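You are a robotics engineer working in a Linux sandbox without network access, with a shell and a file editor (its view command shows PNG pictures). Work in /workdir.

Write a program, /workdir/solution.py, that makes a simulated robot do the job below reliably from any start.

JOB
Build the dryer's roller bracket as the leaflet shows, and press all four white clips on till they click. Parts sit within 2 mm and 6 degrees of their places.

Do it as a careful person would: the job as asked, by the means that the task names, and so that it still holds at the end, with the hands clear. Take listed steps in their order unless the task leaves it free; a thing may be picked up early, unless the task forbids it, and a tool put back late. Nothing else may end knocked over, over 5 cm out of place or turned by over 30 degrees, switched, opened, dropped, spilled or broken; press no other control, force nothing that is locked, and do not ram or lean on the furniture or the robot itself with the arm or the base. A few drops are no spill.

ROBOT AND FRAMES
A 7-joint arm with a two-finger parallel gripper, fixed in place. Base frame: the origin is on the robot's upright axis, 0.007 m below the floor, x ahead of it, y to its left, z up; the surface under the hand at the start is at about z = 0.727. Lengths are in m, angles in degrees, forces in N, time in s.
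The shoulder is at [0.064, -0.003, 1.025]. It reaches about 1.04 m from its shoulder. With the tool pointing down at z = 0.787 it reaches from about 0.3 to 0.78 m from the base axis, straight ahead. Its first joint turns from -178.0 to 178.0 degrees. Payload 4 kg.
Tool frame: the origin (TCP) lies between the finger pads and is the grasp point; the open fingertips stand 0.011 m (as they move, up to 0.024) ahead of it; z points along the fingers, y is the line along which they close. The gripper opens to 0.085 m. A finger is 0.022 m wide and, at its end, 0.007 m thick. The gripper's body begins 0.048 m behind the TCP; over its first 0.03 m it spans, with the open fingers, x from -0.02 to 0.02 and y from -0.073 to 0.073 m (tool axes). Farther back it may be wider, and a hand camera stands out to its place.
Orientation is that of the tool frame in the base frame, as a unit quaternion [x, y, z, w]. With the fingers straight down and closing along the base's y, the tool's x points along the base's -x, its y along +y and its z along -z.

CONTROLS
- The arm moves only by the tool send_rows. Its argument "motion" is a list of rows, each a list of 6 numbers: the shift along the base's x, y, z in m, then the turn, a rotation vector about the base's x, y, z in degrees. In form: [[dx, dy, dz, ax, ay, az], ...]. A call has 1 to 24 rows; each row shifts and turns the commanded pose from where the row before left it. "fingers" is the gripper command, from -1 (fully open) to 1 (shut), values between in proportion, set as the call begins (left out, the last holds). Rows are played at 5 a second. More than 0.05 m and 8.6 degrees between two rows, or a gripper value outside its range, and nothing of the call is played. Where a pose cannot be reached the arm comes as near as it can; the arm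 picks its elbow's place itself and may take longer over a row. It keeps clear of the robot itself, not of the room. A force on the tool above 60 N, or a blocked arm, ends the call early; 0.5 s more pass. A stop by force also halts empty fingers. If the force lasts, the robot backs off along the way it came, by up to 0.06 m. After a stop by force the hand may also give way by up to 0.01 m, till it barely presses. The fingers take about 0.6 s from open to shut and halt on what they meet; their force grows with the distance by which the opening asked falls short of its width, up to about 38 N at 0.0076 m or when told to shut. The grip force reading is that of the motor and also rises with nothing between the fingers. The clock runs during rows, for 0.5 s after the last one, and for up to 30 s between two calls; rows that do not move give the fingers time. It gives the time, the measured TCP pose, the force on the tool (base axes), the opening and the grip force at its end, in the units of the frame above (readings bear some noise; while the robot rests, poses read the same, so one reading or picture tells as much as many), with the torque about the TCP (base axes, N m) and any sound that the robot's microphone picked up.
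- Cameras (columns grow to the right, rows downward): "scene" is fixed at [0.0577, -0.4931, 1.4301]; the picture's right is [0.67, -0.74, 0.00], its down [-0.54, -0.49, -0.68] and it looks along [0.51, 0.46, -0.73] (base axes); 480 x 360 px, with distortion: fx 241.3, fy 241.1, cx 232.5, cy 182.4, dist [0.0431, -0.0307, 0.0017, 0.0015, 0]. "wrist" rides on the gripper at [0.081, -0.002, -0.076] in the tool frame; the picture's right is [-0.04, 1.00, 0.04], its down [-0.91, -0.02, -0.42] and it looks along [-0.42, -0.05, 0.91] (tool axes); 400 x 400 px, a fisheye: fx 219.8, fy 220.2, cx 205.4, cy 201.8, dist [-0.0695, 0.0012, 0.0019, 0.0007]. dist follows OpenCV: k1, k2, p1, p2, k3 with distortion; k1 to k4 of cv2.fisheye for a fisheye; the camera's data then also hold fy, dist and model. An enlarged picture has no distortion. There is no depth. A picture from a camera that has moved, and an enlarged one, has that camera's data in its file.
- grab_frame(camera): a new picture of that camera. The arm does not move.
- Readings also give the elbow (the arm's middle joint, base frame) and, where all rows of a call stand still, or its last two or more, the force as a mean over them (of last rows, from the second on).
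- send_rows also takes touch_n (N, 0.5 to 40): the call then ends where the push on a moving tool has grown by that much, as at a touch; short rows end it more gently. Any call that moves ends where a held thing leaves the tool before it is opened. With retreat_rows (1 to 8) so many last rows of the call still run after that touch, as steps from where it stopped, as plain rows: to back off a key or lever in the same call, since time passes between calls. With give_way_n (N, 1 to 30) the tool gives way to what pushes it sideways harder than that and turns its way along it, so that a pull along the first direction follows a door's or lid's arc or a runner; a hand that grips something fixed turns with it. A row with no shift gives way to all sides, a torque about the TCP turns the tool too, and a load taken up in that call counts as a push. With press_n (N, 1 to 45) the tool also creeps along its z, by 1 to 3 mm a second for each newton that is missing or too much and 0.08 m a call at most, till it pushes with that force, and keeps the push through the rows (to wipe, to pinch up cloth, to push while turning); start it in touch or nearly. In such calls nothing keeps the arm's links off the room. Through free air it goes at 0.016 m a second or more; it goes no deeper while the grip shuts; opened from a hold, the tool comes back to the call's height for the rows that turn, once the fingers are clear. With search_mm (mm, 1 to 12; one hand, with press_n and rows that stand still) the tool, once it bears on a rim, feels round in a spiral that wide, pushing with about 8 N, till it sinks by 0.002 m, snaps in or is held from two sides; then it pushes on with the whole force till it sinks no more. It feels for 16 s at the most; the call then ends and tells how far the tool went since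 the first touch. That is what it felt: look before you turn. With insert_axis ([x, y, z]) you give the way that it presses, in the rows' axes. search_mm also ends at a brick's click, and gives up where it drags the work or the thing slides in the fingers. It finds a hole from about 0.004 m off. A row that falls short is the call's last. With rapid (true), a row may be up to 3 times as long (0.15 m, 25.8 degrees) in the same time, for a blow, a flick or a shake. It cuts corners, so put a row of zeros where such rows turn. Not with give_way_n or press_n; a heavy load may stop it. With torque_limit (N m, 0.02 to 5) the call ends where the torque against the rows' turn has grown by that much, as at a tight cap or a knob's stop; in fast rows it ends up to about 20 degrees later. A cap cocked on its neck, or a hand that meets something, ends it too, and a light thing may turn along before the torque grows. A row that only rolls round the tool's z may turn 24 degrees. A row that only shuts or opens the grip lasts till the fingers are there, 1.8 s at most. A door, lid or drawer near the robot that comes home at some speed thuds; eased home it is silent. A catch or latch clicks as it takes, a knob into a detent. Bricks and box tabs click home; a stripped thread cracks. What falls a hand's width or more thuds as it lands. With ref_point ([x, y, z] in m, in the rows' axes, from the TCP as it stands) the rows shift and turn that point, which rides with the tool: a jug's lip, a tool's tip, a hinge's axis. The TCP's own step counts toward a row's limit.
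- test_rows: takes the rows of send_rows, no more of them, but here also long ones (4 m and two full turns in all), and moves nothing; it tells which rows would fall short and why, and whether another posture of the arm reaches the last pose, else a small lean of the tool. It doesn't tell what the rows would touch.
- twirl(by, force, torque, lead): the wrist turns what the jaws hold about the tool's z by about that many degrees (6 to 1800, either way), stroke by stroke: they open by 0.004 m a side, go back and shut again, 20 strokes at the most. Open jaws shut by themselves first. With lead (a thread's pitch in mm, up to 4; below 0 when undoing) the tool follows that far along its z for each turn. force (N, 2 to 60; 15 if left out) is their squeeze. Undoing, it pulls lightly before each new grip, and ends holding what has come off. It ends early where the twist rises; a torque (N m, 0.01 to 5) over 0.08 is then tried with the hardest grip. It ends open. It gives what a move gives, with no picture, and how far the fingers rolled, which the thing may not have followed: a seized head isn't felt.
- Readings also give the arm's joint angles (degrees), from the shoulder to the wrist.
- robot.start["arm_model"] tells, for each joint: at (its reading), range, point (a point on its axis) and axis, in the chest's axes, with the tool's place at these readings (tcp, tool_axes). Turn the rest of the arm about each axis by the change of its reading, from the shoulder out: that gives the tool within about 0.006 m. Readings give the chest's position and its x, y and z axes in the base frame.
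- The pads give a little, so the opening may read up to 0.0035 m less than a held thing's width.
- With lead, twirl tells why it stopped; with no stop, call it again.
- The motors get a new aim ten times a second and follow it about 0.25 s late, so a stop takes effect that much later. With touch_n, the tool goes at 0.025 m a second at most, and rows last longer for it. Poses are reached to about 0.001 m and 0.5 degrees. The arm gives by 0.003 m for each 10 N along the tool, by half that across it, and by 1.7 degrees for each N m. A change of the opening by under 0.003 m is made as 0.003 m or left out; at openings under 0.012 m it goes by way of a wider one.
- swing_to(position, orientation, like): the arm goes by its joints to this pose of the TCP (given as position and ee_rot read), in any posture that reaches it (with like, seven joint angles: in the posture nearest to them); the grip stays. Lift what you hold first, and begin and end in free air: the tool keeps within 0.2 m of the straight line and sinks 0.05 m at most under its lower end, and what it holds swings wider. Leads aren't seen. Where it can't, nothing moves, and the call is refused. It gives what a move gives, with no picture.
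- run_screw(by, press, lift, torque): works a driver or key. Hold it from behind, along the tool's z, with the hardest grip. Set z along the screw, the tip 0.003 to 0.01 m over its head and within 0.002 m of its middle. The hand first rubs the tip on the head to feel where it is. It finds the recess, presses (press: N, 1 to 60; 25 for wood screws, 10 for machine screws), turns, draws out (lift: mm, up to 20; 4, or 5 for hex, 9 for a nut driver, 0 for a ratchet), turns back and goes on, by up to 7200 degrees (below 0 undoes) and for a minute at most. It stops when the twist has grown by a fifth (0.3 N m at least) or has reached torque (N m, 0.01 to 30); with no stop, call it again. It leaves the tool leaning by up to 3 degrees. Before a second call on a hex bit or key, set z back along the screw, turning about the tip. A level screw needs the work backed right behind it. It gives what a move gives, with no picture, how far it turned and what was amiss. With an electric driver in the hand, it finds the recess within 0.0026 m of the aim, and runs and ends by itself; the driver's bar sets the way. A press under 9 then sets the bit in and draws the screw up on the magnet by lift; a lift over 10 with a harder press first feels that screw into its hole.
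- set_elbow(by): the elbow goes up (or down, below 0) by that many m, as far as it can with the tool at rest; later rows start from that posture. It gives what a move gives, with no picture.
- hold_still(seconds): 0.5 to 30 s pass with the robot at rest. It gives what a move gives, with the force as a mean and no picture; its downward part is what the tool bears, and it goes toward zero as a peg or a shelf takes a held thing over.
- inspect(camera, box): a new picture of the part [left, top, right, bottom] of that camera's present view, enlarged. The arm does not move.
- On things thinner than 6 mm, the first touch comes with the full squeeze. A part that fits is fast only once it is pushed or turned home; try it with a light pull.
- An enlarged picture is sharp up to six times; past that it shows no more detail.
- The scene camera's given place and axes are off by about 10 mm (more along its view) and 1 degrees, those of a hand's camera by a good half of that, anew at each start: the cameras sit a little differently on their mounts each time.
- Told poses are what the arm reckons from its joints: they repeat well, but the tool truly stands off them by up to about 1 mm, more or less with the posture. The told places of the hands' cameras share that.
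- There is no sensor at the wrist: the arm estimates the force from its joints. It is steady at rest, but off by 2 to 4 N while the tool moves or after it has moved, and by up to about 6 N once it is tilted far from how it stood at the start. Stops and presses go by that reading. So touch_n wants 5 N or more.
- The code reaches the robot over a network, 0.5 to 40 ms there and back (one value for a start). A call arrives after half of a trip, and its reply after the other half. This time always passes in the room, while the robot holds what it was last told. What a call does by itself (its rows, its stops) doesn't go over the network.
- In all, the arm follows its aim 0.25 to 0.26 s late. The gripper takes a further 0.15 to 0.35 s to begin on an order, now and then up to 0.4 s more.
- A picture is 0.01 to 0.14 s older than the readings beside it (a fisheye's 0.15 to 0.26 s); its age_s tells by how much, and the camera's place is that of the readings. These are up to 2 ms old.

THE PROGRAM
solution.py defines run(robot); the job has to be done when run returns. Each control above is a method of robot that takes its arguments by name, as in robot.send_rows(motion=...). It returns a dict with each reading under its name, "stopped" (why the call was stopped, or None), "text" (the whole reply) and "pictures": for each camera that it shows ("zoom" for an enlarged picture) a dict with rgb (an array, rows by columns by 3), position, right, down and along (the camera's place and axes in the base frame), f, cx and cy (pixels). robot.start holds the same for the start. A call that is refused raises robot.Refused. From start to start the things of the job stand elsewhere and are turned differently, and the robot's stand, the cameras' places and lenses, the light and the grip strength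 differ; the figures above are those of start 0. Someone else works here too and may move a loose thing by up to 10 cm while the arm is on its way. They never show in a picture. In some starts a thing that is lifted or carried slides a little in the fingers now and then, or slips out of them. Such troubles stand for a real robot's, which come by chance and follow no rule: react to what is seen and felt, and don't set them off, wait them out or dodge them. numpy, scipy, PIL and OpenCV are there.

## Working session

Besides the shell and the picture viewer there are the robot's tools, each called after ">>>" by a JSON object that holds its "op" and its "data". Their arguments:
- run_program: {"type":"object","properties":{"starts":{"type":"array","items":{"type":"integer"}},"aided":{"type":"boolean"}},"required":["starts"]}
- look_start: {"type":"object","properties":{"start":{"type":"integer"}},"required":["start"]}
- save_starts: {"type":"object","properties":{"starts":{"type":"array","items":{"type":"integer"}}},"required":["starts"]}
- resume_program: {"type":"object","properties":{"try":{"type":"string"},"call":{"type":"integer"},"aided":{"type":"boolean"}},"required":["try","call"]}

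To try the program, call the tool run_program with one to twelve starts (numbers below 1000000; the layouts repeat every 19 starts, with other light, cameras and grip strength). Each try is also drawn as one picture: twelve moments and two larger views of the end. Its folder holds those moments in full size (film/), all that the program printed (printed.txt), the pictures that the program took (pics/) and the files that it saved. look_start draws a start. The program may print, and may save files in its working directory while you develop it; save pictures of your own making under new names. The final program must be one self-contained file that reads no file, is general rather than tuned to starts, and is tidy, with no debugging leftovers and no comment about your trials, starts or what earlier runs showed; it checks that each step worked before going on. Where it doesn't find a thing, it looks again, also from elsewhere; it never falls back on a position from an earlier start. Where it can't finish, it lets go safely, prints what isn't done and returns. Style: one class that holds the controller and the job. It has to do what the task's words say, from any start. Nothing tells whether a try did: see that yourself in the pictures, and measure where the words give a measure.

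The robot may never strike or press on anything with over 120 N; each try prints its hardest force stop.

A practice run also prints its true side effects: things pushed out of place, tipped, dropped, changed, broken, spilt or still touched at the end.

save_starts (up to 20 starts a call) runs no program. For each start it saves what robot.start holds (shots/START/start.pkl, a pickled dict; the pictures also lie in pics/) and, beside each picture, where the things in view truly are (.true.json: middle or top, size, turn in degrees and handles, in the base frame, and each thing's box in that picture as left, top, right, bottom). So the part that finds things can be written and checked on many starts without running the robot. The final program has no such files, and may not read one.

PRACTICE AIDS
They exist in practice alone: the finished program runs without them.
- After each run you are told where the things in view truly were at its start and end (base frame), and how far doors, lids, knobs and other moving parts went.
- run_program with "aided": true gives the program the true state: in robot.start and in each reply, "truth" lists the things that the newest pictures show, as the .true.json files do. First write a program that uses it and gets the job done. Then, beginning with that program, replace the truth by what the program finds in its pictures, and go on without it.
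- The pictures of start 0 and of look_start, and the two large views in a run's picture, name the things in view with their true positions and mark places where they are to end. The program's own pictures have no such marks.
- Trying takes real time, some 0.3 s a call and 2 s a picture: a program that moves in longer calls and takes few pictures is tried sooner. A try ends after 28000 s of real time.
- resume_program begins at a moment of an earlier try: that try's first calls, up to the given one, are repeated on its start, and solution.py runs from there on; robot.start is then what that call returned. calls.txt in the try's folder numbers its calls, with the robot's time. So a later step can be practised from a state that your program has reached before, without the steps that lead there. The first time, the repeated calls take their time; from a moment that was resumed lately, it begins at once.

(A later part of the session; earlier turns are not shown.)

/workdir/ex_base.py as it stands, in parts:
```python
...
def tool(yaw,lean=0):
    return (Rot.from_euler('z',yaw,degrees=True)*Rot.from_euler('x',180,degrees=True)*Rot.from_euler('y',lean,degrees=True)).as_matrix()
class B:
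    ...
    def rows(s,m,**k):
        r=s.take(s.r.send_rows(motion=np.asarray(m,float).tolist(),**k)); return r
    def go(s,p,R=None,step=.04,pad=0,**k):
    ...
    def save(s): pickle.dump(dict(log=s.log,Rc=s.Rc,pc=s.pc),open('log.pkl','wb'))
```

View /workdir/v/m.png

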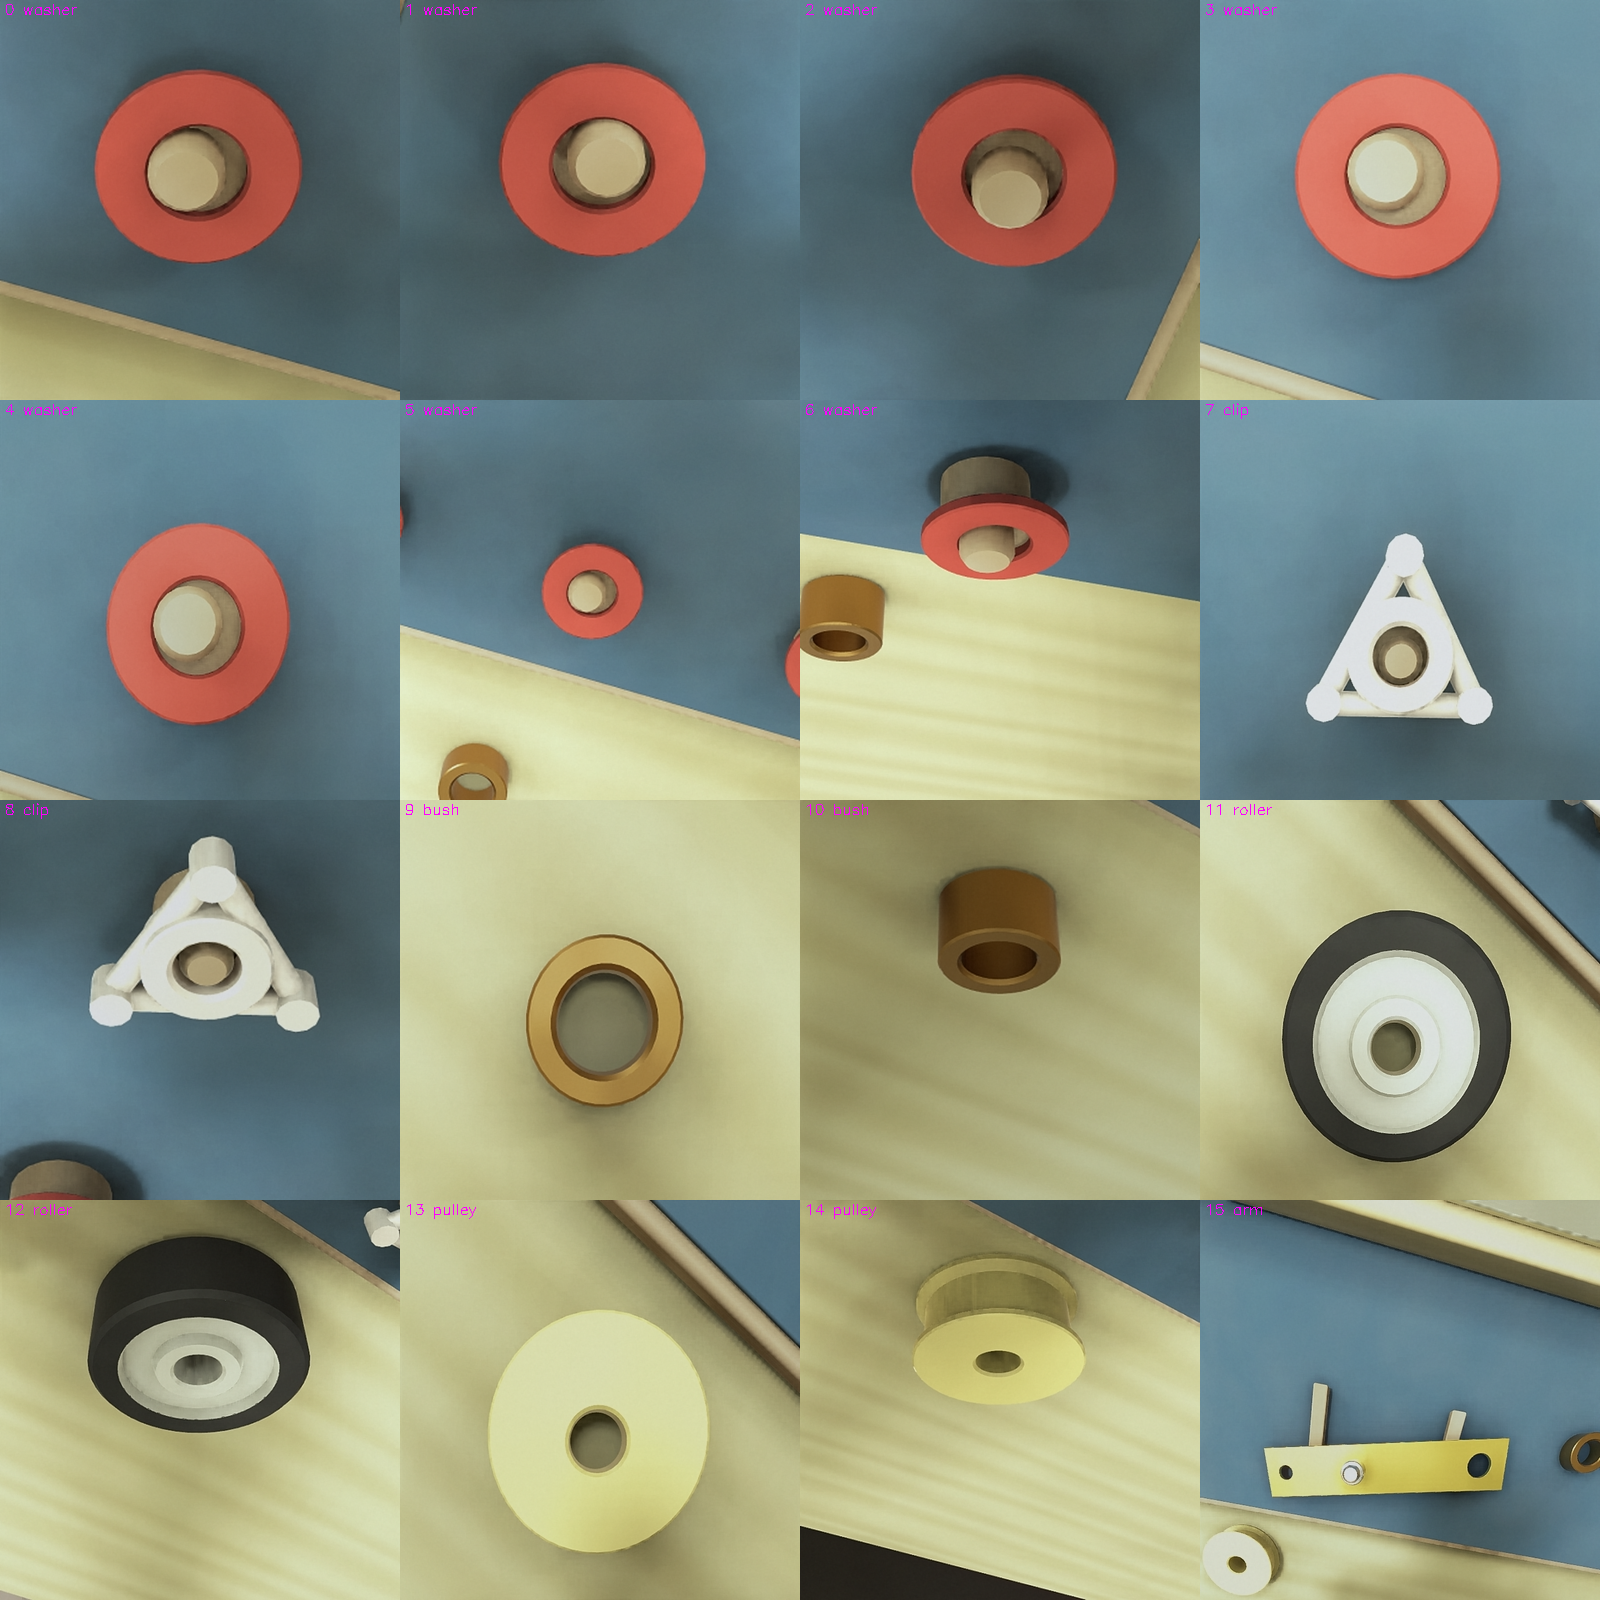

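View /workdir/v/m2.png

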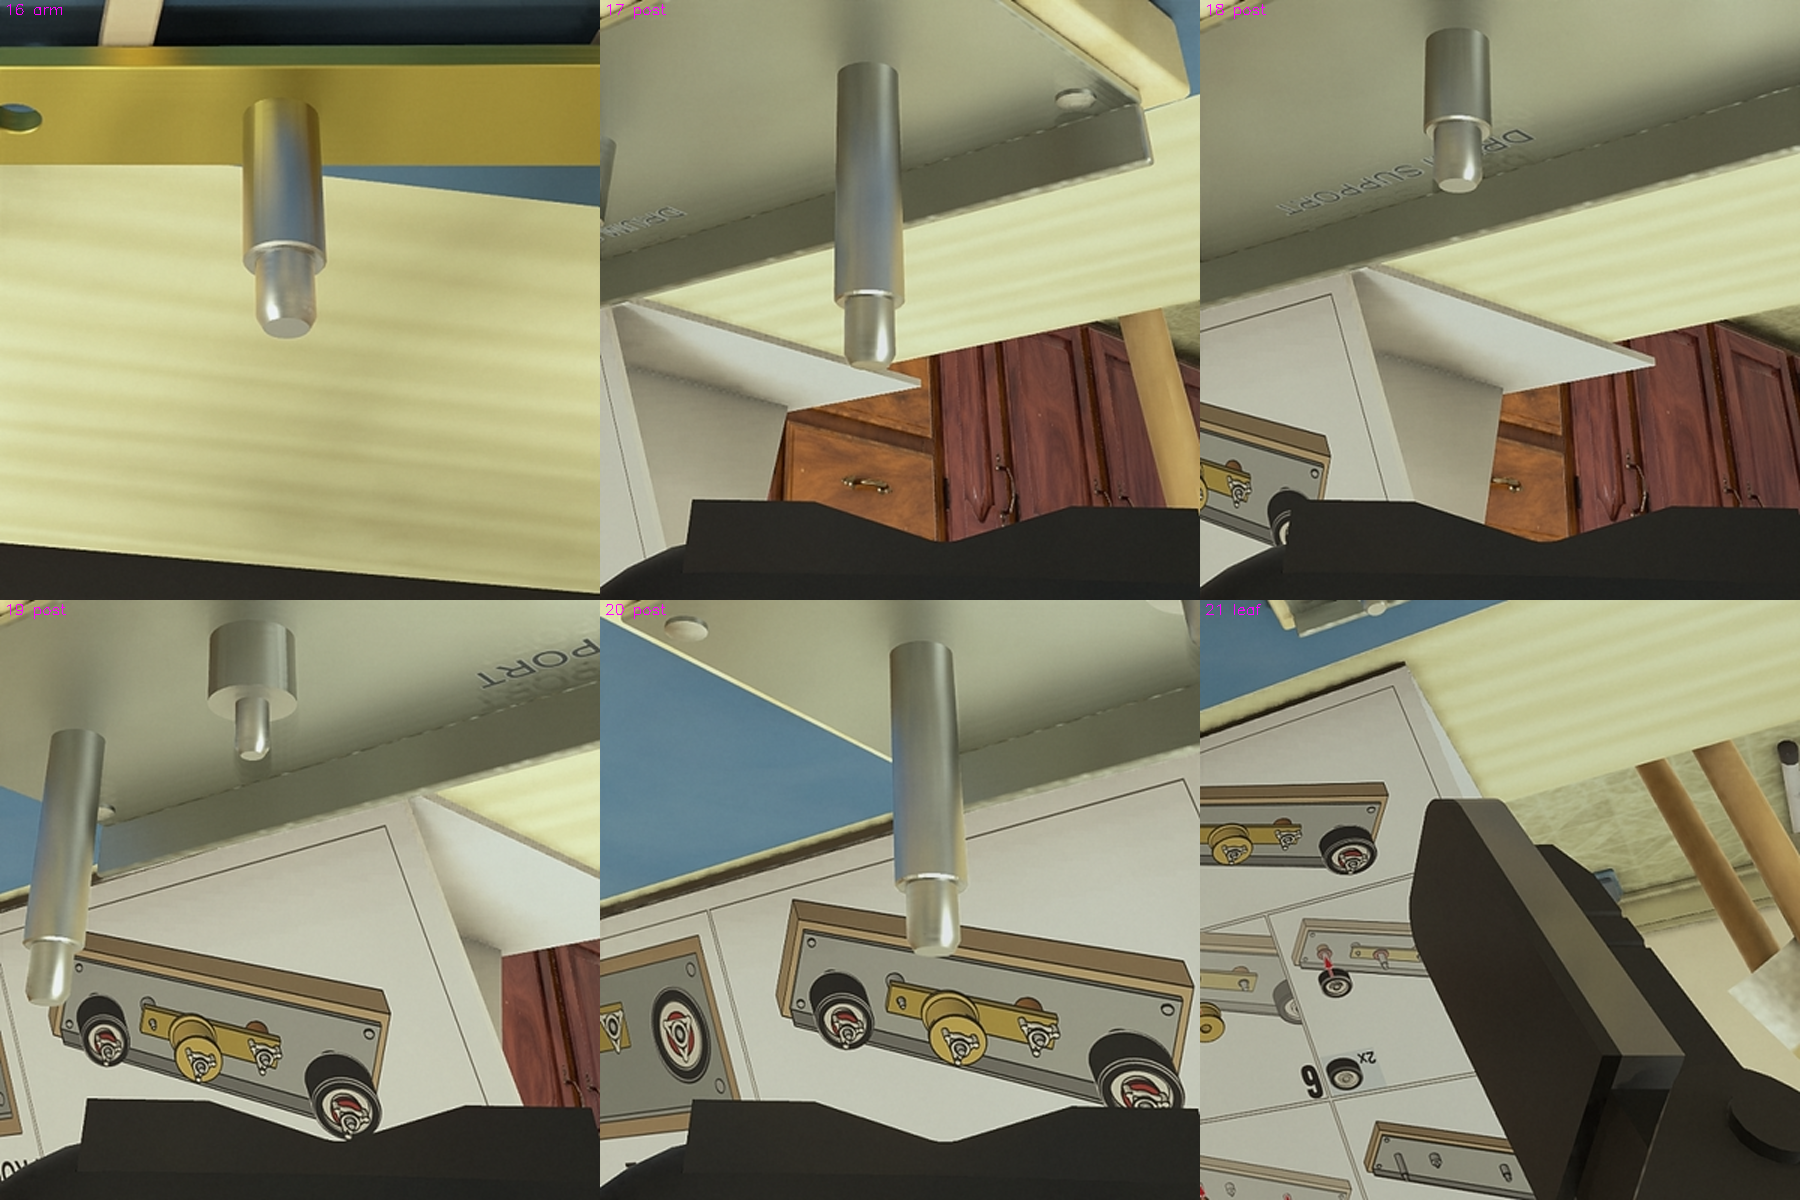

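```bash
cd /workdir; cat ex_base.py > solution.py; cat >> solution.py <<'E'
def run(robot):
    b=B(robot)
    b.go([.7,.27,.93],tool(20)); b.go([.7,.27,.86])
    def t(d,n=1,pad=0,**k):
        p=b.p; R=b.R; r=b.rows([np.r_[np.array(d)/1000/n,0,0,0]]*n+[[0]*6]*pad,**k)
        print(d,n,k or '',((b.p-p)*1000).round(1),Rot.from_matrix(b.R@R.T).as_rotvec(degrees=True).round(1),r['ft_force'],r['stopped'] or '')
        return r
    for s in (.2,.2,.2,.2,.5,.5,-.5,-.5,1,-1,3,-3): t([s,0,0])
    for s in (.2,.2,.2,.2,.5,.5,-.5,-.5,1,-1,3,-3): t([0,s,0])
    for s in (-2,-2,-2,2,2,2): t([0,0,s])
    for s in (-10,-10,10,10): t([0,0,s],10)
    for s in (-10,-10,10,10): t([0,0,s],10,touch_n=6)
    for s in (.3,.3,-.3,-.3): t([s,s,-2],1)
    for s in (.3,.3,-.3,-.3): t([s,s,2],2,touch_n=6)
    b.cp=b.p;b.cR=b.R
    b.go([.7,.4,.88]);b.go([.66,.38,.80])
    for f in (-.5,0,.3,.5,.7,.8,.9,1):
        r=b.rows([[0]*6],fingers=f); print(f,r['opening'],r['gripper_force'],r['time'])
    for f in (1,.7,.4,0,-.35,-1):
        b.cp=b.p;b.cR=b.R
        b.go([.66,.38,.768],tool(20),fingers=f,pad=4)
        r=t([0,0,-24],24,touch_n=5); print(r['opening'],r['position'],r['ft_force'])
        if f==1: print(r['text'])
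        for i in range(2):
            r=t([0,0,-1.5],1,2); print(r['position'])
    print(r['text'])
    b.cp=b.p;b.cR=b.R
    b.go([.66,.38,.85],tool(20))
E
```

```text
(no output)
```

>>> {"op": "run_program", "data": {"starts": [0]}}

```text
start 0: the program ran to its end; ended at 105 s after 83 calls; force stops 0; side effects: none; picture: runs/006_start0/film.png
truly, at the start (base frame, m): dryer roller bracket middle [0.695, 0.145, 0.773], turned -92.0 degrees; bronze bushing middle [0.458, 0.371, 0.733], turned -18.0 degrees; red fiber washer middle [0.535, 0.36, 0.75], turned 86.0 degrees; black drum roller middle [0.457, 0.5, 0.738], turned -71.0 degrees; red fiber washer middle [0.534, 0.426, 0.75], turned -88.0 degrees; bronze bushing middle [0.576, 0.04, 0.745], turned -29.0 degrees; red fiber washer middle [0.543, -0.048, 0.75], turned 85.0 degrees; black drum roller middle [0.6, -0.198, 0.75], turned -72.0 degrees; red fiber washer middle [0.543, -0.112, 0.75], turned 94.0 degrees; bronze bushing middle [0.594, 0.478, 0.745], turned 43.0 degrees; idler arm middle [0.547, 0.15, 0.765], turned 103.0 degrees; red fiber washer middle [0.536, 0.292, 0.75], turned -72.0 degrees; yellow idler pulley middle [0.466, 0.237, 0.737], turned 70.0 degrees; white retaining clip middle [0.601, 0.425, 0.75], turned -73.0 degrees; white retaining clip middle [0.61, -0.106, 0.75], turned -82.0 degrees; white retaining clip middle [0.529, 0.491, 0.75], turned -83.0 degrees
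truly, at the end (base frame, m): dryer roller bracket middle [0.695, 0.145, 0.773], turned -92.0 degrees; bronze bushing middle [0.458, 0.371, 0.733], turned -18.0 degrees; red fiber washer middle [0.535, 0.36, 0.75], turned 86.0 degrees; black drum roller middle [0.457, 0.5, 0.738], turned -71.0 degrees; red fiber washer middle [0.534, 0.426, 0.75], turned -88.0 degrees; black drum roller middle [0.6, -0.198, 0.75], turned -72.0 degrees; red fiber washer middle [0.543, -0.112, 0.75], turned 94.0 degrees; bronze bushing middle [0.594, 0.478, 0.745], turned 43.0 degrees; idler arm middle [0.547, 0.15, 0.765], turned 103.0 degrees; red fiber washer middle [0.536, 0.292, 0.75], turned -72.0 degrees; yellow idler pulley middle [0.466, 0.237, 0.737], turned 70.0 degrees; white retaining clip middle [0.601, 0.425, 0.75], turned -73.0 degrees; white retaining clip middle [0.61, -0.106, 0.75], turned -82.0 degrees; white retaining clip middle [0.529, 0.491, 0.75], turned -83.0 degrees; white retaining clip middle [0.54, -0.179, 0.75], turned -104.0 degrees; dryer parts board middle [0.651, 0.159, 0.741], turned -89.0 degrees
-0.1 -6.6] [0. 0. 0.] [-0.4, -1.6, 1.0] stopped in row 11: the force on the tool changed by as much as was asked; the commanded pose now lies on the row's line, as far along as the tool got
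0.0581 [0.66, 0.3799, 0.7582] [-0.4, -1.6, 1.0]
[0, 0, -1.5] 1  [ 0.2  0.1 -0.1] [0. 0. 0.] [-0.7, -2.0, 3.2] 
[0.6602, 0.38, 0.7581]
[0, 0, -1.5] 1  [0. 0. 0.] [0. 0. 0.] [-1.2, -2.4, 4.6] 
[0.6602, 0.38, 0.7581]
go [0.66  0.38  0.768] err mm [-0.4 -0.3 -3.2] [ 0.    0.   -0.42] None [38.8, 74.2, 30.2, 30.4, -29.5, 79.2, -4.3] [-0.3, -1.6, -0.6] 97.3
time: 97.3
position: [0.6596, 0.3797, 0.7648]
ee_rot: [0.985, 0.17, 0.0, 0.0]
ft_force: [-0.3, -1.6, -0.6]
mean force: [-0.11, -1.7, -0.51]
wrist_torque: [0.36, -0.12, 0.05]
opening: 0.0847
gripper_force: 0.2
joint angles: [38.8, 74.2, 30.2, 30.4, -29.5, 79.2, -4.3]
elbow: [0.3799, 0.2499, 1.136]
joints allow a turn about the tool's z of: [170.0, -190.0]
chest position: [0.0, -0.0, 1.025]
chest axes: [[1.0, 0.0, 0.0], [0.0, 1.0, 0.0], [0.0, 0.0, 1.0]]
[0, 0, -24] 24 {'touch_n': 5} [  0.   -0.2 -15.1] [0. 0. 0.] [-0.8, -2.1, 1.4] stopped in row 21: the force on the tool changed by as much as was asked; the commanded pose now lies on the row's line, as far along as the tool got
0.0851 [0.6596, 0.3795, 0.7497] [-0.8, -2.1, 1.4]
[0, 0, -1.5] 1  [0.1 0.1 0. ] [ 0.   0.  -0.1] [-1.1, -2.1, 3.1] 
[0.6597, 0.3796, 0.7497]
[0, 0, -1.5] 1  [ 0.   0.1 -0.2] [0. 0. 0.] [-1.6, -2.4, 4.4] 
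[0.6597, 0.3797, 0.7495]
time: 104.2
position: [0.6597, 0.3797, 0.7495]
ee_rot: [0.986, 0.169, 0.0, 0.0]
ft_force: [-1.6, -2.4, 4.4]
mean force: [-1.58, -2.44, 4.33]
wrist_torque: [0.2, 0.01, 0.15]
opening: 0.0851
gripper_force: 1.2
joint angles: [38.8, 75.3, 29.8, 30.7, -29.4, 77.8, -4.2]
elbow: [0.382, 0.2509, 1.1281]
joints allow a turn about the tool's z of: [170.0, -190.0]
chest position: [-0.0001, -0.0001, 1.025]
chest axes: [[1.0, 0.0, 0.0001], [0.0, 1.0, 0.0001], [-0.0001, -0.0001, 1.0]]
go [0.66 0.38 0.85] err mm [-0.2 -0.4 -3.7] [ 0.15 -0.21  0.04] None [37.3, 70.2, 29.3, 23.7, -27.5, 88.7, -6.0] [0.8, -0.8, -0.1] 105.3
time: 105.3
position: [0.6598, 0.3796, 0.8463]
ee_rot: [0.985, 0.174, 0.002, -0.001]
ft_force: [0.8, -0.8, -0.1]
wrist_torque: [0.21, -0.07, 0.19]
opening: 0.0847
gripper_force: 0.0
joint angles: [37.3, 70.2, 29.3, 23.7, -27.5, 88.7, -6.0]
elbow: [0.3791, 0.2359, 1.165]
joints allow a turn about the tool's z of: [170.0, -180.0]
chest position: [0.0, -0.0, 1.025]
chest axes: [[1.0, 0.0, 0.0], [0.0, 1.0, 0.0], [0.0, 0.0, 1.0]]
```

```bash
cd /workdir; R=$(ls -d runs/* | tail -1); head -85 $R/printed.txt
```

```text
go [0.7  0.27 0.93] err mm [-1.5  0.6  0.2] [-0.13  0.09  0.04] None [27.1, 65.6, 30.1, 18.1, -27.4, 98.7, 2.1] [-0.6, -1.2, -0.5] 4.5
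go [0.7  0.27 0.86] err mm [-0.9 -0.1  0.4] [-0.04  0.23  0.17] None [29.5, 66.0, 29.3, 31.3, -26.6, 86.5, 5.4] [-0.1, -0.9, -0.2] 5.4
[0.2, 0, 0] 1  [-0.2  0.2  0. ] [-0.1 -0.1 -0. ] [0.5, -1.1, -0.2] 
[0.2, 0, 0] 1  [0.1 0.  0.1] [0. 0. 0.] [0.5, -1.2, -0.3] 
[0.2, 0, 0] 1  [ 0.   0.  -0.1] [0. 0. 0.] [0.5, -1.1, -0.3] 
[0.2, 0, 0] 1  [ 0.6  0.7 -0.1] [0. 0. 0.] [-0.4, -1.0, 0.9] 
[0.5, 0, 0] 1  [ 0.7 -0.9 -0.1] [0. 0. 0.] [-0.8, 0.2, 1.6] 
[0.5, 0, 0] 1  [ 0.   0.  -0.1] [0. 0. 0.] [-0.8, 0.2, 1.6] 
[-0.5, 0, 0] 1  [0.  0.1 0.1] [0. 0. 0.] [-0.8, 0.3, 1.6] 
[-0.5, 0, 0] 1  [0. 0. 0.] [0. 0. 0.] [-0.8, 0.2, 1.6] 
[1, 0, 0] 1  [0. 0. 0.] [0. 0. 0.] [-0.8, 0.3, 1.6] 
[-1, 0, 0] 1  [0. 0. 0.] [0. 0. 0.] [-0.8, 0.3, 1.6] 
[3, 0, 0] 1  [ 1.9  0.6 -0.2] [0. 0. 0.] [-0.6, -0.7, -0.5] 
[-3, 0, 0] 1  [-2.7 -0.1  0.6] [0. 0. 0.] [0.1, -1.8, 0.7] 
[0, 0.2, 0] 1  [-0.1  0.1 -0.1] [0. 0. 0.] [0.2, -2.1, 0.4] 
[0, 0.2, 0] 1  [-0.1 -0.1 -0.2] [0. 0. 0.] [0.3, -2.2, 0.4] 
[0, 0.2, 0] 1  [0.1 0.  0.1] [0. 0. 0.] [0.3, -2.2, 0.5] 
[0, 0.2, 0] 1  [0. 0. 0.] [0. 0. 0.] [0.3, -2.1, 0.4] 
[0, 0.5, 0] 1  [ 0.6  0.7 -0.4] [0. 0. 0.] [0.1, -2.1, -0.6] 
[0, 0.5, 0] 1  [-0.1  0.4  0.5] [0. 0. 0.] [0.0, -1.9, -0.9] 
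[0, -0.5, 0] 1  [ 0.  -0.1 -0.1] [0. 0. 0.] [0.0, -1.9, -0.9] 
[0, -0.5, 0] 1  [-0.5 -0.5 -0.5] [0. 0. 0.] [0.3, -1.5, -1.0] 
[0, 1, 0] 1  [0.5 0.5 0.4] [0. 0. 0.] [-0.1, -1.9, -0.9] 
[0, -1, 0] 1  [-0.3 -0.3  0. ] [-0.  0.  0.] [-0.7, -0.8, -0.5] 
[0, 3, 0] 1  [ 0.   2.4 -0.7] [ 0. -0. -0.] [-0.5, -1.8, -0.1] 
[0, -3, 0] 1  [ 0.1 -2.6  0.7] [0. 0. 0.] [0.9, -1.0, -1.4] 
[0, 0, -2] 1  [ 0.1 -0.1 -2.4] [-0.  0.  0.] [-0.8, -1.1, -0.8] 
[0, 0, -2] 1  [ 0.2  0.  -1.4] [ 0. -0. -0.] [0.0, -1.1, -0.1] 
[0, 0, -2] 1  [-0.1  0.  -2.5] [0. 0. 0.] [0.0, -1.5, 0.2] 
[0, 0, 2] 1  [0.  0.2 2.4] [0. 0. 0.] [0.2, -1.5, -0.4] 
[0, 0, 2] 1  [-0.2 -0.2  2.1] [0. 0. 0.] [0.5, -1.2, -0.7] 
[0, 0, 2] 1  [0.  0.2 1.6] [0. 0. 0.] [0.7, -2.4, -1.2] 
[0, 0, -10] 10  [  0.1  -0.6 -10.2] [-0.  0.  0.] [-0.3, -1.8, 0.4] 
[0, 0, -10] 10  [-0.4  0.7 -9.9] [ 0. -0. -0.] [0.6, -0.6, 0.6] 
[0, 0, 10] 10  [ 0.2 -0.2 10. ] [0. 0. 0.] [1.2, -1.3, -0.3] 
[0, 0, 10] 10  [ 0.2  0.  10.3] [0. 0. 0.] [-0.4, -0.3, -1.0] 
[0, 0, -10] 10 {'touch_n': 6} [ -0.7   0.3 -10.3] [-0.  0.  0.] [-0.5, -0.9, -0.6] 
[0, 0, -10] 10 {'touch_n': 6} [ 0.6 -0.4 -9.8] [ 0. -0. -0.] [-0.5, -0.7, 0.2] 
[0, 0, 10] 10 {'touch_n': 6} [-0.4  0.  10. ] [0. 0. 0.] [-0.1, -0.9, -0.3] 
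[0, 0, 10] 10 {'touch_n': 6} [ 0.3  0.1 10.9] [0. 0. 0.] [0.3, -1.7, -1.2] 
[0.3, 0.3, -2] 1  [-0.1  0.1 -2.8] [0. 0. 0.] [0.0, -2.2, 0.1] 
[0.3, 0.3, -2] 1  [ 0.8  0.8 -2.3] [0. 0. 0.] [-0.4, -1.7, 1.5] 
[-0.3, -0.3, -2] 1  [-0.8 -0.8 -1.8] [0.1 0.1 0. ] [-0.5, -1.2, 1.2] 
[-0.3, -0.3, -2] 1  [ 0.2 -0.2 -2.3] [-0.1 -0.1 -0. ] [-0.2, -0.5, 0.6] 
[0.3, 0.3, 2] 2 {'touch_n': 6} [0.  0.3 2.5] [0. 0. 0.] [-0.1, -1.3, -0.4] 
[0.3, 0.3, 2] 2 {'touch_n': 6} [ 0.1 -0.2  1.5] [0. 0. 0.] [0.0, -1.3, -0.6] 
[-0.3, -0.3, 2] 2 {'touch_n': 6} [0.1 0.2 2.4] [0. 0. 0.] [-0.5, -1.2, -0.9] 
[-0.3, -0.3, 2] 2 {'touch_n': 6} [0.1 0.2 2.1] [0. 0. 0.] [0.0, -1.2, -0.8] 
go [0.7  0.4  0.88] err mm [ -1.9 -65.  -10. ] [ 0.21 -0.54  0.02] None [28.3, 76.6, 32.9, 2.1, -32.5, 101.3, -6.9] [0.9, -0.8, 0.6] 55.2
time: 55.2
position: [0.6981, 0.335, 0.87]
ee_rot: [0.984, 0.175, 0.004, 0.0]
ft_force: [0.9, -0.8, 0.6]
wrist_torque: [0.13, 0.09, 0.0]
opening: 0.0851
gripper_force: 0.1
joint angles: [28.3, 76.6, 32.9, 2.1, -32.5, 101.3, -6.9]
elbow: [0.4241, 0.1889, 1.1189]
out of reach, approached as far as the arm can: row 3 (row 3: joint 4 at its end (1 is at the shoulder); short by 0.033 m and 0.0 degrees)
joints allow a turn about the tool's z of: [170.0, -180.0]
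chest position: [0.0, -0.0, 1.025]
chest axes: [[1.0, 0.0, 0.0], [0.0, 1.0, 0.0], [0.0, 0.0, 1.0]]
go [0.66 0.38 0.8 ] err mm [ 0.2 -1.4 -0.3] [-0.02  0.11 -0.02] None [38.9, 71.9, 31.9, 29.5, -30.3, 82.4, -3.7] [-0.5, -2.2, -0.7] 56.7
-0.5 0.064 0.0 57.8
0 0.042 0.0 58.9
0.3 0.0301 0.1 60.0
0.5 0.0213 0.1 61.1
0.7 0.0133 0.1 62.0
0.8 0.0084 0.1 63.1
0.9 0.0053 0.0 64.8
1 0.0 29.8 65.9
go [0.66  0.38  0.768] err mm [0.8 0.1 0.2] [-0.13  0.09  0.15] None [38.8, 74.6, 31.3, 28.9, -30.4, 80.5, -4.0] [0.5, -1.4, 0.5] 67.4
[0, 0, -24] 24 {'touch_n': 5} [-0.1  0.1 -5.4] [0. 0. 0.] [-1.0, -1.7, 0.6] stopped in row 11: the force on the tool changed by as much as was asked; the commanded pose now lies on the row's line, as far along as the tool got
0.0 [0.6607, 0.3802, 0.7628] [-1.0, -1.7, 0.6]
time: 70.1
position: [0.6607, 0.3802, 0.7628]
ee_rot: [0.985, 0.175, -0.001, 0.001]
ft_force: [-1.0, -1.7, 0.6]
wrist_torque: [0.37, -0.06, 0.18]
opening: 0.0
gripper_force: 30.5
joint angles: [38.8, 74.9, 31.1, 29.3, -30.3, 79.9, -3.9]
elbow: [0.381, 0.2501, 1.1309]
joints allow a turn about the tool's z of: [170.0, -190.0]
chest position: [0.0, -0.0, 1.025]
```

```bash
cd /workdir; R=$(ls -d runs/* | tail -1); tail -n +74 $R/printed.txt | grep -E "^(\[0|0\.|go)" | cut -c1-110
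```

```text
0.0 [0.6607, 0.3802, 0.7628] [-1.0, -1.7, 0.6]
[0, 0, -1.5] 1  [0. 0. 0.] [0. 0. 0.] [-1.5, -2.2, 2.6] 
[0.6607, 0.3802, 0.7628]
[0, 0, -1.5] 1  [ 0.   0.  -0.1] [ 0.  -0.1  0. ] [-2.0, -2.5, 3.9] 
[0.6607, 0.3802, 0.7627]
go [0.66  0.38  0.768] err mm [-0.8  0.1 -3.5] [-0.13  0.09 -0.42] None [39.0, 74.4, 31.0, 30.2, -30.3, 79.5, 
[0, 0, -24] 24 {'touch_n': 5} [-0.1  0.1 -1.5] [0. 0. 0.] [0.0, -1.5, 0.2] stopped in row 7: the force on the 
0.0129 [0.6591, 0.3802, 0.763] [0.0, -1.5, 0.2]
[0, 0, -1.5] 1  [ 0.4  0.2 -0.1] [ 0.1 -0.1 -0. ] [-0.1, -1.8, 2.7] 
[0.6595, 0.3804, 0.7629]
[0, 0, -1.5] 1  [0. 0. 0.] [0. 0. 0.] [-1.2, -2.4, 4.2] 
[0.6595, 0.3804, 0.7629]
go [0.66  0.38  0.768] err mm [ 0.3 -0.4 -3.1] [0.   0.   0.15] None [38.8, 74.5, 30.8, 29.9, -30.1, 79.6, -3.
[0, 0, -24] 24 {'touch_n': 5} [ 0.2  0.  -2.2] [-0.   0.1  0. ] [0.3, -1.7, 1.1] stopped in row 7: the force o
0.0259 [0.6605, 0.3796, 0.7627] [0.3, -1.7, 1.1]
[0, 0, -1.5] 1  [ 0.1  0.1 -0.1] [ 0.  -0.1 -0. ] [-0.1, -2.0, 3.2] 
[0.6606, 0.3797, 0.7626]
[0, 0, -1.5] 1  [ 0.   0.  -0.1] [0. 0. 0.] [-0.5, -2.3, 4.4] 
[0.6606, 0.3797, 0.7625]
go [0.66  0.38  0.768] err mm [-0.2  0.4 -3.5] [0.   0.   0.15] None [38.9, 74.5, 30.6, 29.9, -29.9, 79.6, -3.
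[0, 0, -24] 24 {'touch_n': 5} [-0.3 -0.3 -3.6] [-0.   0.1  0. ] [-0.9, -2.0, 1.5] stopped in row 8: the force 
0.0427 [0.6595, 0.3801, 0.7609] [-0.9, -2.0, 1.5]
[0, 0, -1.5] 1  [ 0.2  0.1 -0.1] [ 0.  -0.1 -0. ] [-0.9, -2.0, 3.1] 
[0.6597, 0.3802, 0.7608]
[0, 0, -1.5] 1  [0. 0. 0.] [0. 0. 0.] [-1.8, -2.6, 4.6] 
[0.6597, 0.3802, 0.7608]
go [0.66  0.38  0.768] err mm [-0.3  0.  -3.2] [0.   0.   0.15] None [38.8, 74.4, 30.4, 30.0, -29.7, 79.5, -3.
[0, 0, -24] 24 {'touch_n': 5} [ 0.3 -0.1 -6.6] [0. 0. 0.] [-0.4, -1.6, 1.0] stopped in row 11: the force on th
0.0581 [0.66, 0.3799, 0.7582] [-0.4, -1.6, 1.0]
[0, 0, -1.5] 1  [ 0.2  0.1 -0.1] [0. 0. 0.] [-0.7, -2.0, 3.2] 
[0.6602, 0.38, 0.7581]
[0, 0, -1.5] 1  [0. 0. 0.] [0. 0. 0.] [-1.2, -2.4, 4.6] 
[0.6602, 0.38, 0.7581]
go [0.66  0.38  0.768] err mm [-0.4 -0.3 -3.2] [ 0.    0.   -0.42] None [38.8, 74.2, 30.2, 30.4, -29.5, 79.2, 
[0, 0, -24] 24 {'touch_n': 5} [  0.   -0.2 -15.1] [0. 0. 0.] [-0.8, -2.1, 1.4] stopped in row 21: the force on
0.0851 [0.6596, 0.3795, 0.7497] [-0.8, -2.1, 1.4]
[0, 0, -1.5] 1  [0.1 0.1 0. ] [ 0.   0.  -0.1] [-1.1, -2.1, 3.1] 
[0.6597, 0.3796, 0.7497]
[0, 0, -1.5] 1  [ 0.   0.1 -0.2] [0. 0. 0.] [-1.6, -2.4, 4.4] 
[0.6597, 0.3797, 0.7495]
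go [0.66 0.38 0.85] err mm [-0.2 -0.4 -3.7] [ 0.15 -0.21  0.04] None [37.3, 70.2, 29.3, 23.7, -27.5, 88.7, -6.
```

```bash
cd /workdir; cat > cal0.py <<'E'
import pickle,cv2,numpy as np
from scipy.spatial.transform import Rotation as Rot
from scipy.optimize import least_squares
from scipy import ndimage as ni
np.set_printoptions(precision=3,suppress=True,linewidth=200)
D=pickle.load(open('runs/005_start0/log.pkl','rb')); L=D['log']
def cam(pic,m):
    R=np.c_[pic['right'],pic['down'],pic['along']]; R=Rot.from_matrix(R).as_matrix()
    return R@Rot.from_rotvec(m[3:6]).as_matrix(), pic['position']+R@m[:3]
def proj(pic,m,X,fs=1):
    R,p=cam(pic,m); c=(X-p)@R; return c[...,:2]/c[...,2:]*pic['f']*fs+[pic['cx'],pic['cy']]
def back(pic,m,u,z,fs=1):
    R,p=cam(pic,m); d=np.c_[(u-[pic['cx'],pic['cy']])/pic['f']/fs,np.ones(len(u))]@R.T
    return p+d*((z-p[2])/d[:,2:])
if __name__=='__main__':
  pts=[]
  for i in range(7):
    im=L[i]['pic']['rgb'].astype(np.float32); r=im[...,0]-im[...,1]
    m=(r>15).astype(np.uint8); c=max(cv2.findContours(m,0,1)[0],key=cv2.contourArea)[:,0].astype(float)
    n=c-c.mean(0); n/=np.linalg.norm(n,axis=1)[:,None]
    t=np.linspace(-3,3,61); P=c[:,None]+n[:,None]*t[None,:,None]
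    v=ni.map_coordinates(cv2.GaussianBlur(r,(0,0),.8),[P[...,1],P[...,0]],order=3); k=np.argmin(np.gradient(v,axis=1),1)
    pts.append((c+n*t[k][:,None])[::4])
  def res(x,use,free):
    o=[]
    for i in use:
        zs=np.linspace(-.0019,-.0003,5)
        d=np.min([np.linalg.norm(back(L[i]['pic'],x,pts[i],x[8]+z,1+x[10]*free)[:,:2]-x[6:8],axis=1) for z in zs],0)
        o.append((d-x[9])*1000)
    return o
  for use,free in ((range(7),0),(range(7),1),(range(6),0),((0,1,2,4,5,6),0)):
    s=least_squares(lambda x:np.concatenate(res(x,use,free)),np.r_[np.zeros(6),.535,.36,.751,.013,0],x_scale=.001,loss='soft_l1',f_scale=.2)
    print(D['Rc']@s.x[:3]*1000,np.degrees(s.x[3:6]),s.x[6:10]*1000,s.x[10],np.array([np.sqrt(np.mean(r**2)) for r in res(s.x,use,free)]))
    if len(use)==7 and not free: np.save('m0.npy',s.x[:6])
  print(D['pc']*1000)
E
python3 cal0.py
```

```text
[-0.885 -1.704 -8.949] [ 0.242  0.237 -0.129] [534.171 360.602 751.323  13.148] 0.0 [0.144 0.179 0.243 0.244 0.233 0.11  0.338]
[  0.883  -1.753 -13.121] [ 0.328  0.339 -0.133] [534.213 360.602 750.908  13.131] 0.03272053861961591 [0.09  0.163 0.191 0.244 0.18  0.243 0.08 ]
[-0.522 -1.674 -9.477] [ 0.245  0.231 -0.228] [534.23  360.634 750.659  13.237] 0.0 [0.052 0.185 0.191 0.21  0.04  0.075]
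[ -0.591  -1.871 -15.161] [ 0.281  0.273 -0.101] [534.267 360.586 756.285  13.258] 0.0 [0.133 0.11  0.132 0.033 0.101 0.256]
[ 81.3  -1.4 -75.1]
```

```bash
cd /workdir; cat > cal1.py <<'E'
import pickle,cv2,numpy as np,json,os
from scipy.spatial.transform import Rotation as Rot
from scipy.optimize import least_squares
np.set_printoptions(precision=2,suppress=True,linewidth=200)
for s in sorted(map(int,os.listdir('shots')))[:24]:
    d=pickle.load(open(f'shots/{s}/start.pkl','rb')); w=d['pictures']['wrist']
    t=[x for x in json.load(open(f'shots/{s}/pics/000_wrist.true.json'))['things'] if 'box' in x and x['name'].split()[-1] in('washer','bushing','roller','pulley')]
    X=np.array([x['centre'] for x in t]); U=np.array([np.reshape(x['box'],(2,2)).mean(0) for x in t])
    R=np.c_[w['right'],w['down'],w['along']]; Rt=Rot.from_quat(d['ee_rot']).as_matrix()
    def res(m,fr):
        c=(X-w['position']-Rt@m[:3])@R@Rot.from_rotvec(m[3:6]).as_matrix(); k=1+m[6]*fr
        K=np.array([[w['f']*k,0,w['cx']],[0,w['fy']*k,w['cy']],[0,0,1]])
        return (cv2.fisheye.projectPoints(c[None],np.zeros(3),np.zeros(3),K,w['dist'])[0][0]-U).ravel()
    a=least_squares(res,np.zeros(7),args=(1,),loss='cauchy',f_scale=.5,x_scale=.01); b=least_squares(res,np.zeros(7),args=(0,),loss='cauchy',f_scale=.5,x_scale=.01)
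    print(s,len(t),'f%%%.2f'%(a.x[6]*100),b.x[:3]*1000,np.degrees(b.x[3:6]),'%.2f %.2f'%(a.cost,b.cost),'mount',Rt.T@(w['position']-d['position'])*1000,Rt.T@w['along'],Rt.T@w['right'])
E
python3 cal1.py
```

```text
0 11 f%0.66 [-0.82 -0.34 -8.56] [-0.01 -0.04  0.17] 0.61 0.63 mount [ 81.3  -1.4 -75.1] [-0.42 -0.05  0.91] [-0.04  1.    0.04]
1 11 f%-0.97 [ 4.39 -0.07  7.01] [-0.68  0.2  -0.5 ] 0.77 0.82 mount [ 81.45   5.4  -76.86] [-0.38  0.05  0.92] [-0.01  1.   -0.06]
2 11 f%-2.88 [2.07 2.72 2.85] [-0.19 -0.01  0.15] 0.23 0.47 mount [ 78.    2.8 -76.9] [-0.4  -0.    0.92] [0.01 1.   0.01]
3 11 f%-0.05 [-9.82 -2.02 12.37] [1.11 0.54 0.51] 0.64 0.64 mount [ 81.5   6.2 -77.9] [-0.47 -0.04  0.88] [-0.11  0.99 -0.01]
4 11 f%-0.08 [ 7.99 -5.08 -3.96] [-0.73 -0.06 -0.37] 0.70 0.70 mount [ 82.5  -0.7 -78.7] [-0.37  0.05  0.93] [-0.05  1.   -0.07]
5 11 f%-0.70 [-8.92  4.95  2.12] [1.92 0.62 0.25] 0.23 0.25 mount [ 79.05  -1.2  -75.46] [-0.45 -0.01  0.89] [-0.    1.    0.01]
6 11 f%-0.22 [-1.35  3.98  7.61] [-0.81 -0.18  0.2 ] 0.48 0.48 mount [ 83.8  -2.4 -75.3] [-0.39 -0.02  0.92] [0.03 1.   0.03]
7 11 f%1.75 [-5.12  0.19  6.55] [ 0.46  0.44 -0.  ] 0.45 0.58 mount [ 76.3    5.15 -75.11] [-0.48  0.05  0.88] [ 0.05  1.   -0.03]
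8 11 f%0.11 [-2.15  4.26  1.24] [ 0.71 -0.77  0.14] 0.91 0.92 mount [ 86.   -2.1 -78.9] [-0.49 -0.05  0.87] [-0.06  1.    0.02]
9 7 f%2.53 [ 0.38 -0.56 -7.53] [-0.05  0.65 -0.17] 0.97 0.99 mount [ 81.8  -2.7 -73.1] [-0.42 -0.01  0.91] [0.05 1.   0.04]
10 11 f%-1.34 [-5.03  2.44 -7.6 ] [1.63 0.6  0.21] 0.40 0.52 mount [ 80.7  -1.2 -77. ] [-0.41 -0.03  0.91] [-0.05  1.    0.01]
11 10 f%0.34 [-7.49 -1.01 -8.89] [ 0.39 -0.06 -0.8 ] 0.48 0.48 mount [ 79.5   -5.15 -75.71] [-0.38 -0.02  0.93] [-0.04  1.    0.01]
12 11 f%0.90 [-2.09  0.55 -3.97] [0.59 0.31 0.33] 0.56 0.58 mount [ 80.04   1.36 -76.56] [-0.43 -0.01  0.9 ] [-0.07  1.   -0.03]
13 11 f%-0.74 [-11.5   -4.6    9.92] [ 1.32 -0.05 -0.28] 0.63 0.64 mount [ 83.6  -4.7 -77.9] [-0.46 -0.01  0.89] [0.01 1.   0.01]
14 11 f%0.37 [ 4.18  2.07 -1.24] [-0.3  -0.19 -0.56] 0.66 0.66 mount [ 84.95  -0.35 -77.27] [-0.45 -0.03  0.89] [-0.01  1.    0.03]
15 11 f%-0.29 [11.76 -6.36  9.33] [-1.26  0.48 -0.13] 0.81 0.81 mount [ 80.1   7.1 -78.8] [-0.39 -0.01  0.92] [-0.05  1.   -0.01]
16 11 f%5.12 [-3.77 -3.91 -7.62] [-0.33 -0.62 -0.13] 0.46 0.63 mount [ 85.4    4.95 -74.09] [-0.35 -0.03  0.93] [0.08 0.99 0.07]
17 11 f%0.98 [-11.45   0.73  15.44] [-0.27  0.32 -0.01] 0.35 0.42 mount [ 77.5  -1.4 -74.7] [-0.37  0.06  0.93] [ 0.02  1.   -0.06]
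18 11 f%0.64 [-1.32  0.33 -7.12] [ 0.11  0.62 -0.8 ] 1.05 1.09 mount [ 84.    0.3 -75.9] [-0.5   0.06  0.86] [ 0.05  1.   -0.04]
19 11 f%0.12 [-9.25 -0.92 10.64] [ 1.05 -0.75 -0.12] 1.20 1.20 mount [ 77.5  -4.8 -77.3] [-0.49 -0.01  0.87] [0.08 1.   0.06]
20 10 f%-1.56 [-1.56 -2.88 -2.83] [ 0.26 -0.3   0.1 ] 0.63 0.64 mount [ 76.91  -5.9  -74.91] [-0.41 -0.01  0.91] [0.08 1.   0.05]
21 11 f%-2.67 [ 0.4  -4.51  1.57] [-0.33  0.26 -0.41] 0.54 0.60 mount [ 78.2  -0.2 -78.4] [-0.4  -0.01  0.92] [0.08 1.   0.05]
22 11 f%-0.18 [-3.11 -6.04 -0.64] [ 1.07 -0.12  0.1 ] 0.87 0.87 mount [ 80.11   6.   -79.19] [-0.36  0.06  0.93] [ 0.08  1.   -0.03]
23 11 f%-2.01 [-10.52   2.44  -7.79] [ 0.47 -0.33 -0.2 ] 0.30 0.39 mount [ 80.5   -0.06 -73.8 ] [-0.39  0.02  0.92] [0.05 1.   0.  ]
```

```bash
cd /workdir; cat > dim0.py <<'E'
from cal0 import *
m=np.load('m0.npy')
def ortho(i,c,ax,half,res):
    g=np.arange(-half,half,res); U,V=np.meshgrid(g,g)
    X=np.array(c)+(U[...,None]*ax[0]+V[...,None]*ax[1])/1000
    p=proj(L[i]['pic'],m,X).astype(np.float32)
    im=cv2.remap(L[i]['pic']['rgb'][...,::-1].copy(),p[...,0],p[...,1],cv2.INTER_CUBIC)
    for k in range(-int(half),int(half)+1):
        q=int(round((k+half)/res)); l=16 if k%5==0 else 6; mid=int(half/res)
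        cv2.line(im,(q,0),(q,l),(255,0,255)); cv2.line(im,(0,q),(l,q),(255,0,255))
        if k%5==0: cv2.putText(im,str(-k),(18,q+4),0,.4,(255,0,255))
    return im
def side(i,c,half=25):
    R,p=cam(L[i]['pic'],m); d=np.array(c)-p; print(i,np.degrees(np.arctan2(-d[2],np.hypot(*d[:2])))); d[2]=0; d/=np.linalg.norm(d)
    return ortho(i,c,[np.cross(d,[0,0,1]),np.array([0,0,-1])],half,half/300)
ims=[side(16,[.544,.1627,.767],22),side(17,[.6994,.2715,.784],30),side(18,[.697,.2007,.774],20),side(19,[.693,.0893,.769],20),side(12,[.457,.5,.737],32),side(14,[.466,.237,.737],28)]
cv2.imwrite('v/m.png',np.vstack([np.hstack([x[:600,:600] for x in ims[i:i+3]]) for i in (0,3)]))
E
python3 dim0.py
```

```text
16 28.031265608837288
17 19.12429638451778
18 22.090056144487004
19 23.340745533476596
12 41.08851707649181
14 31.509634092785394
```

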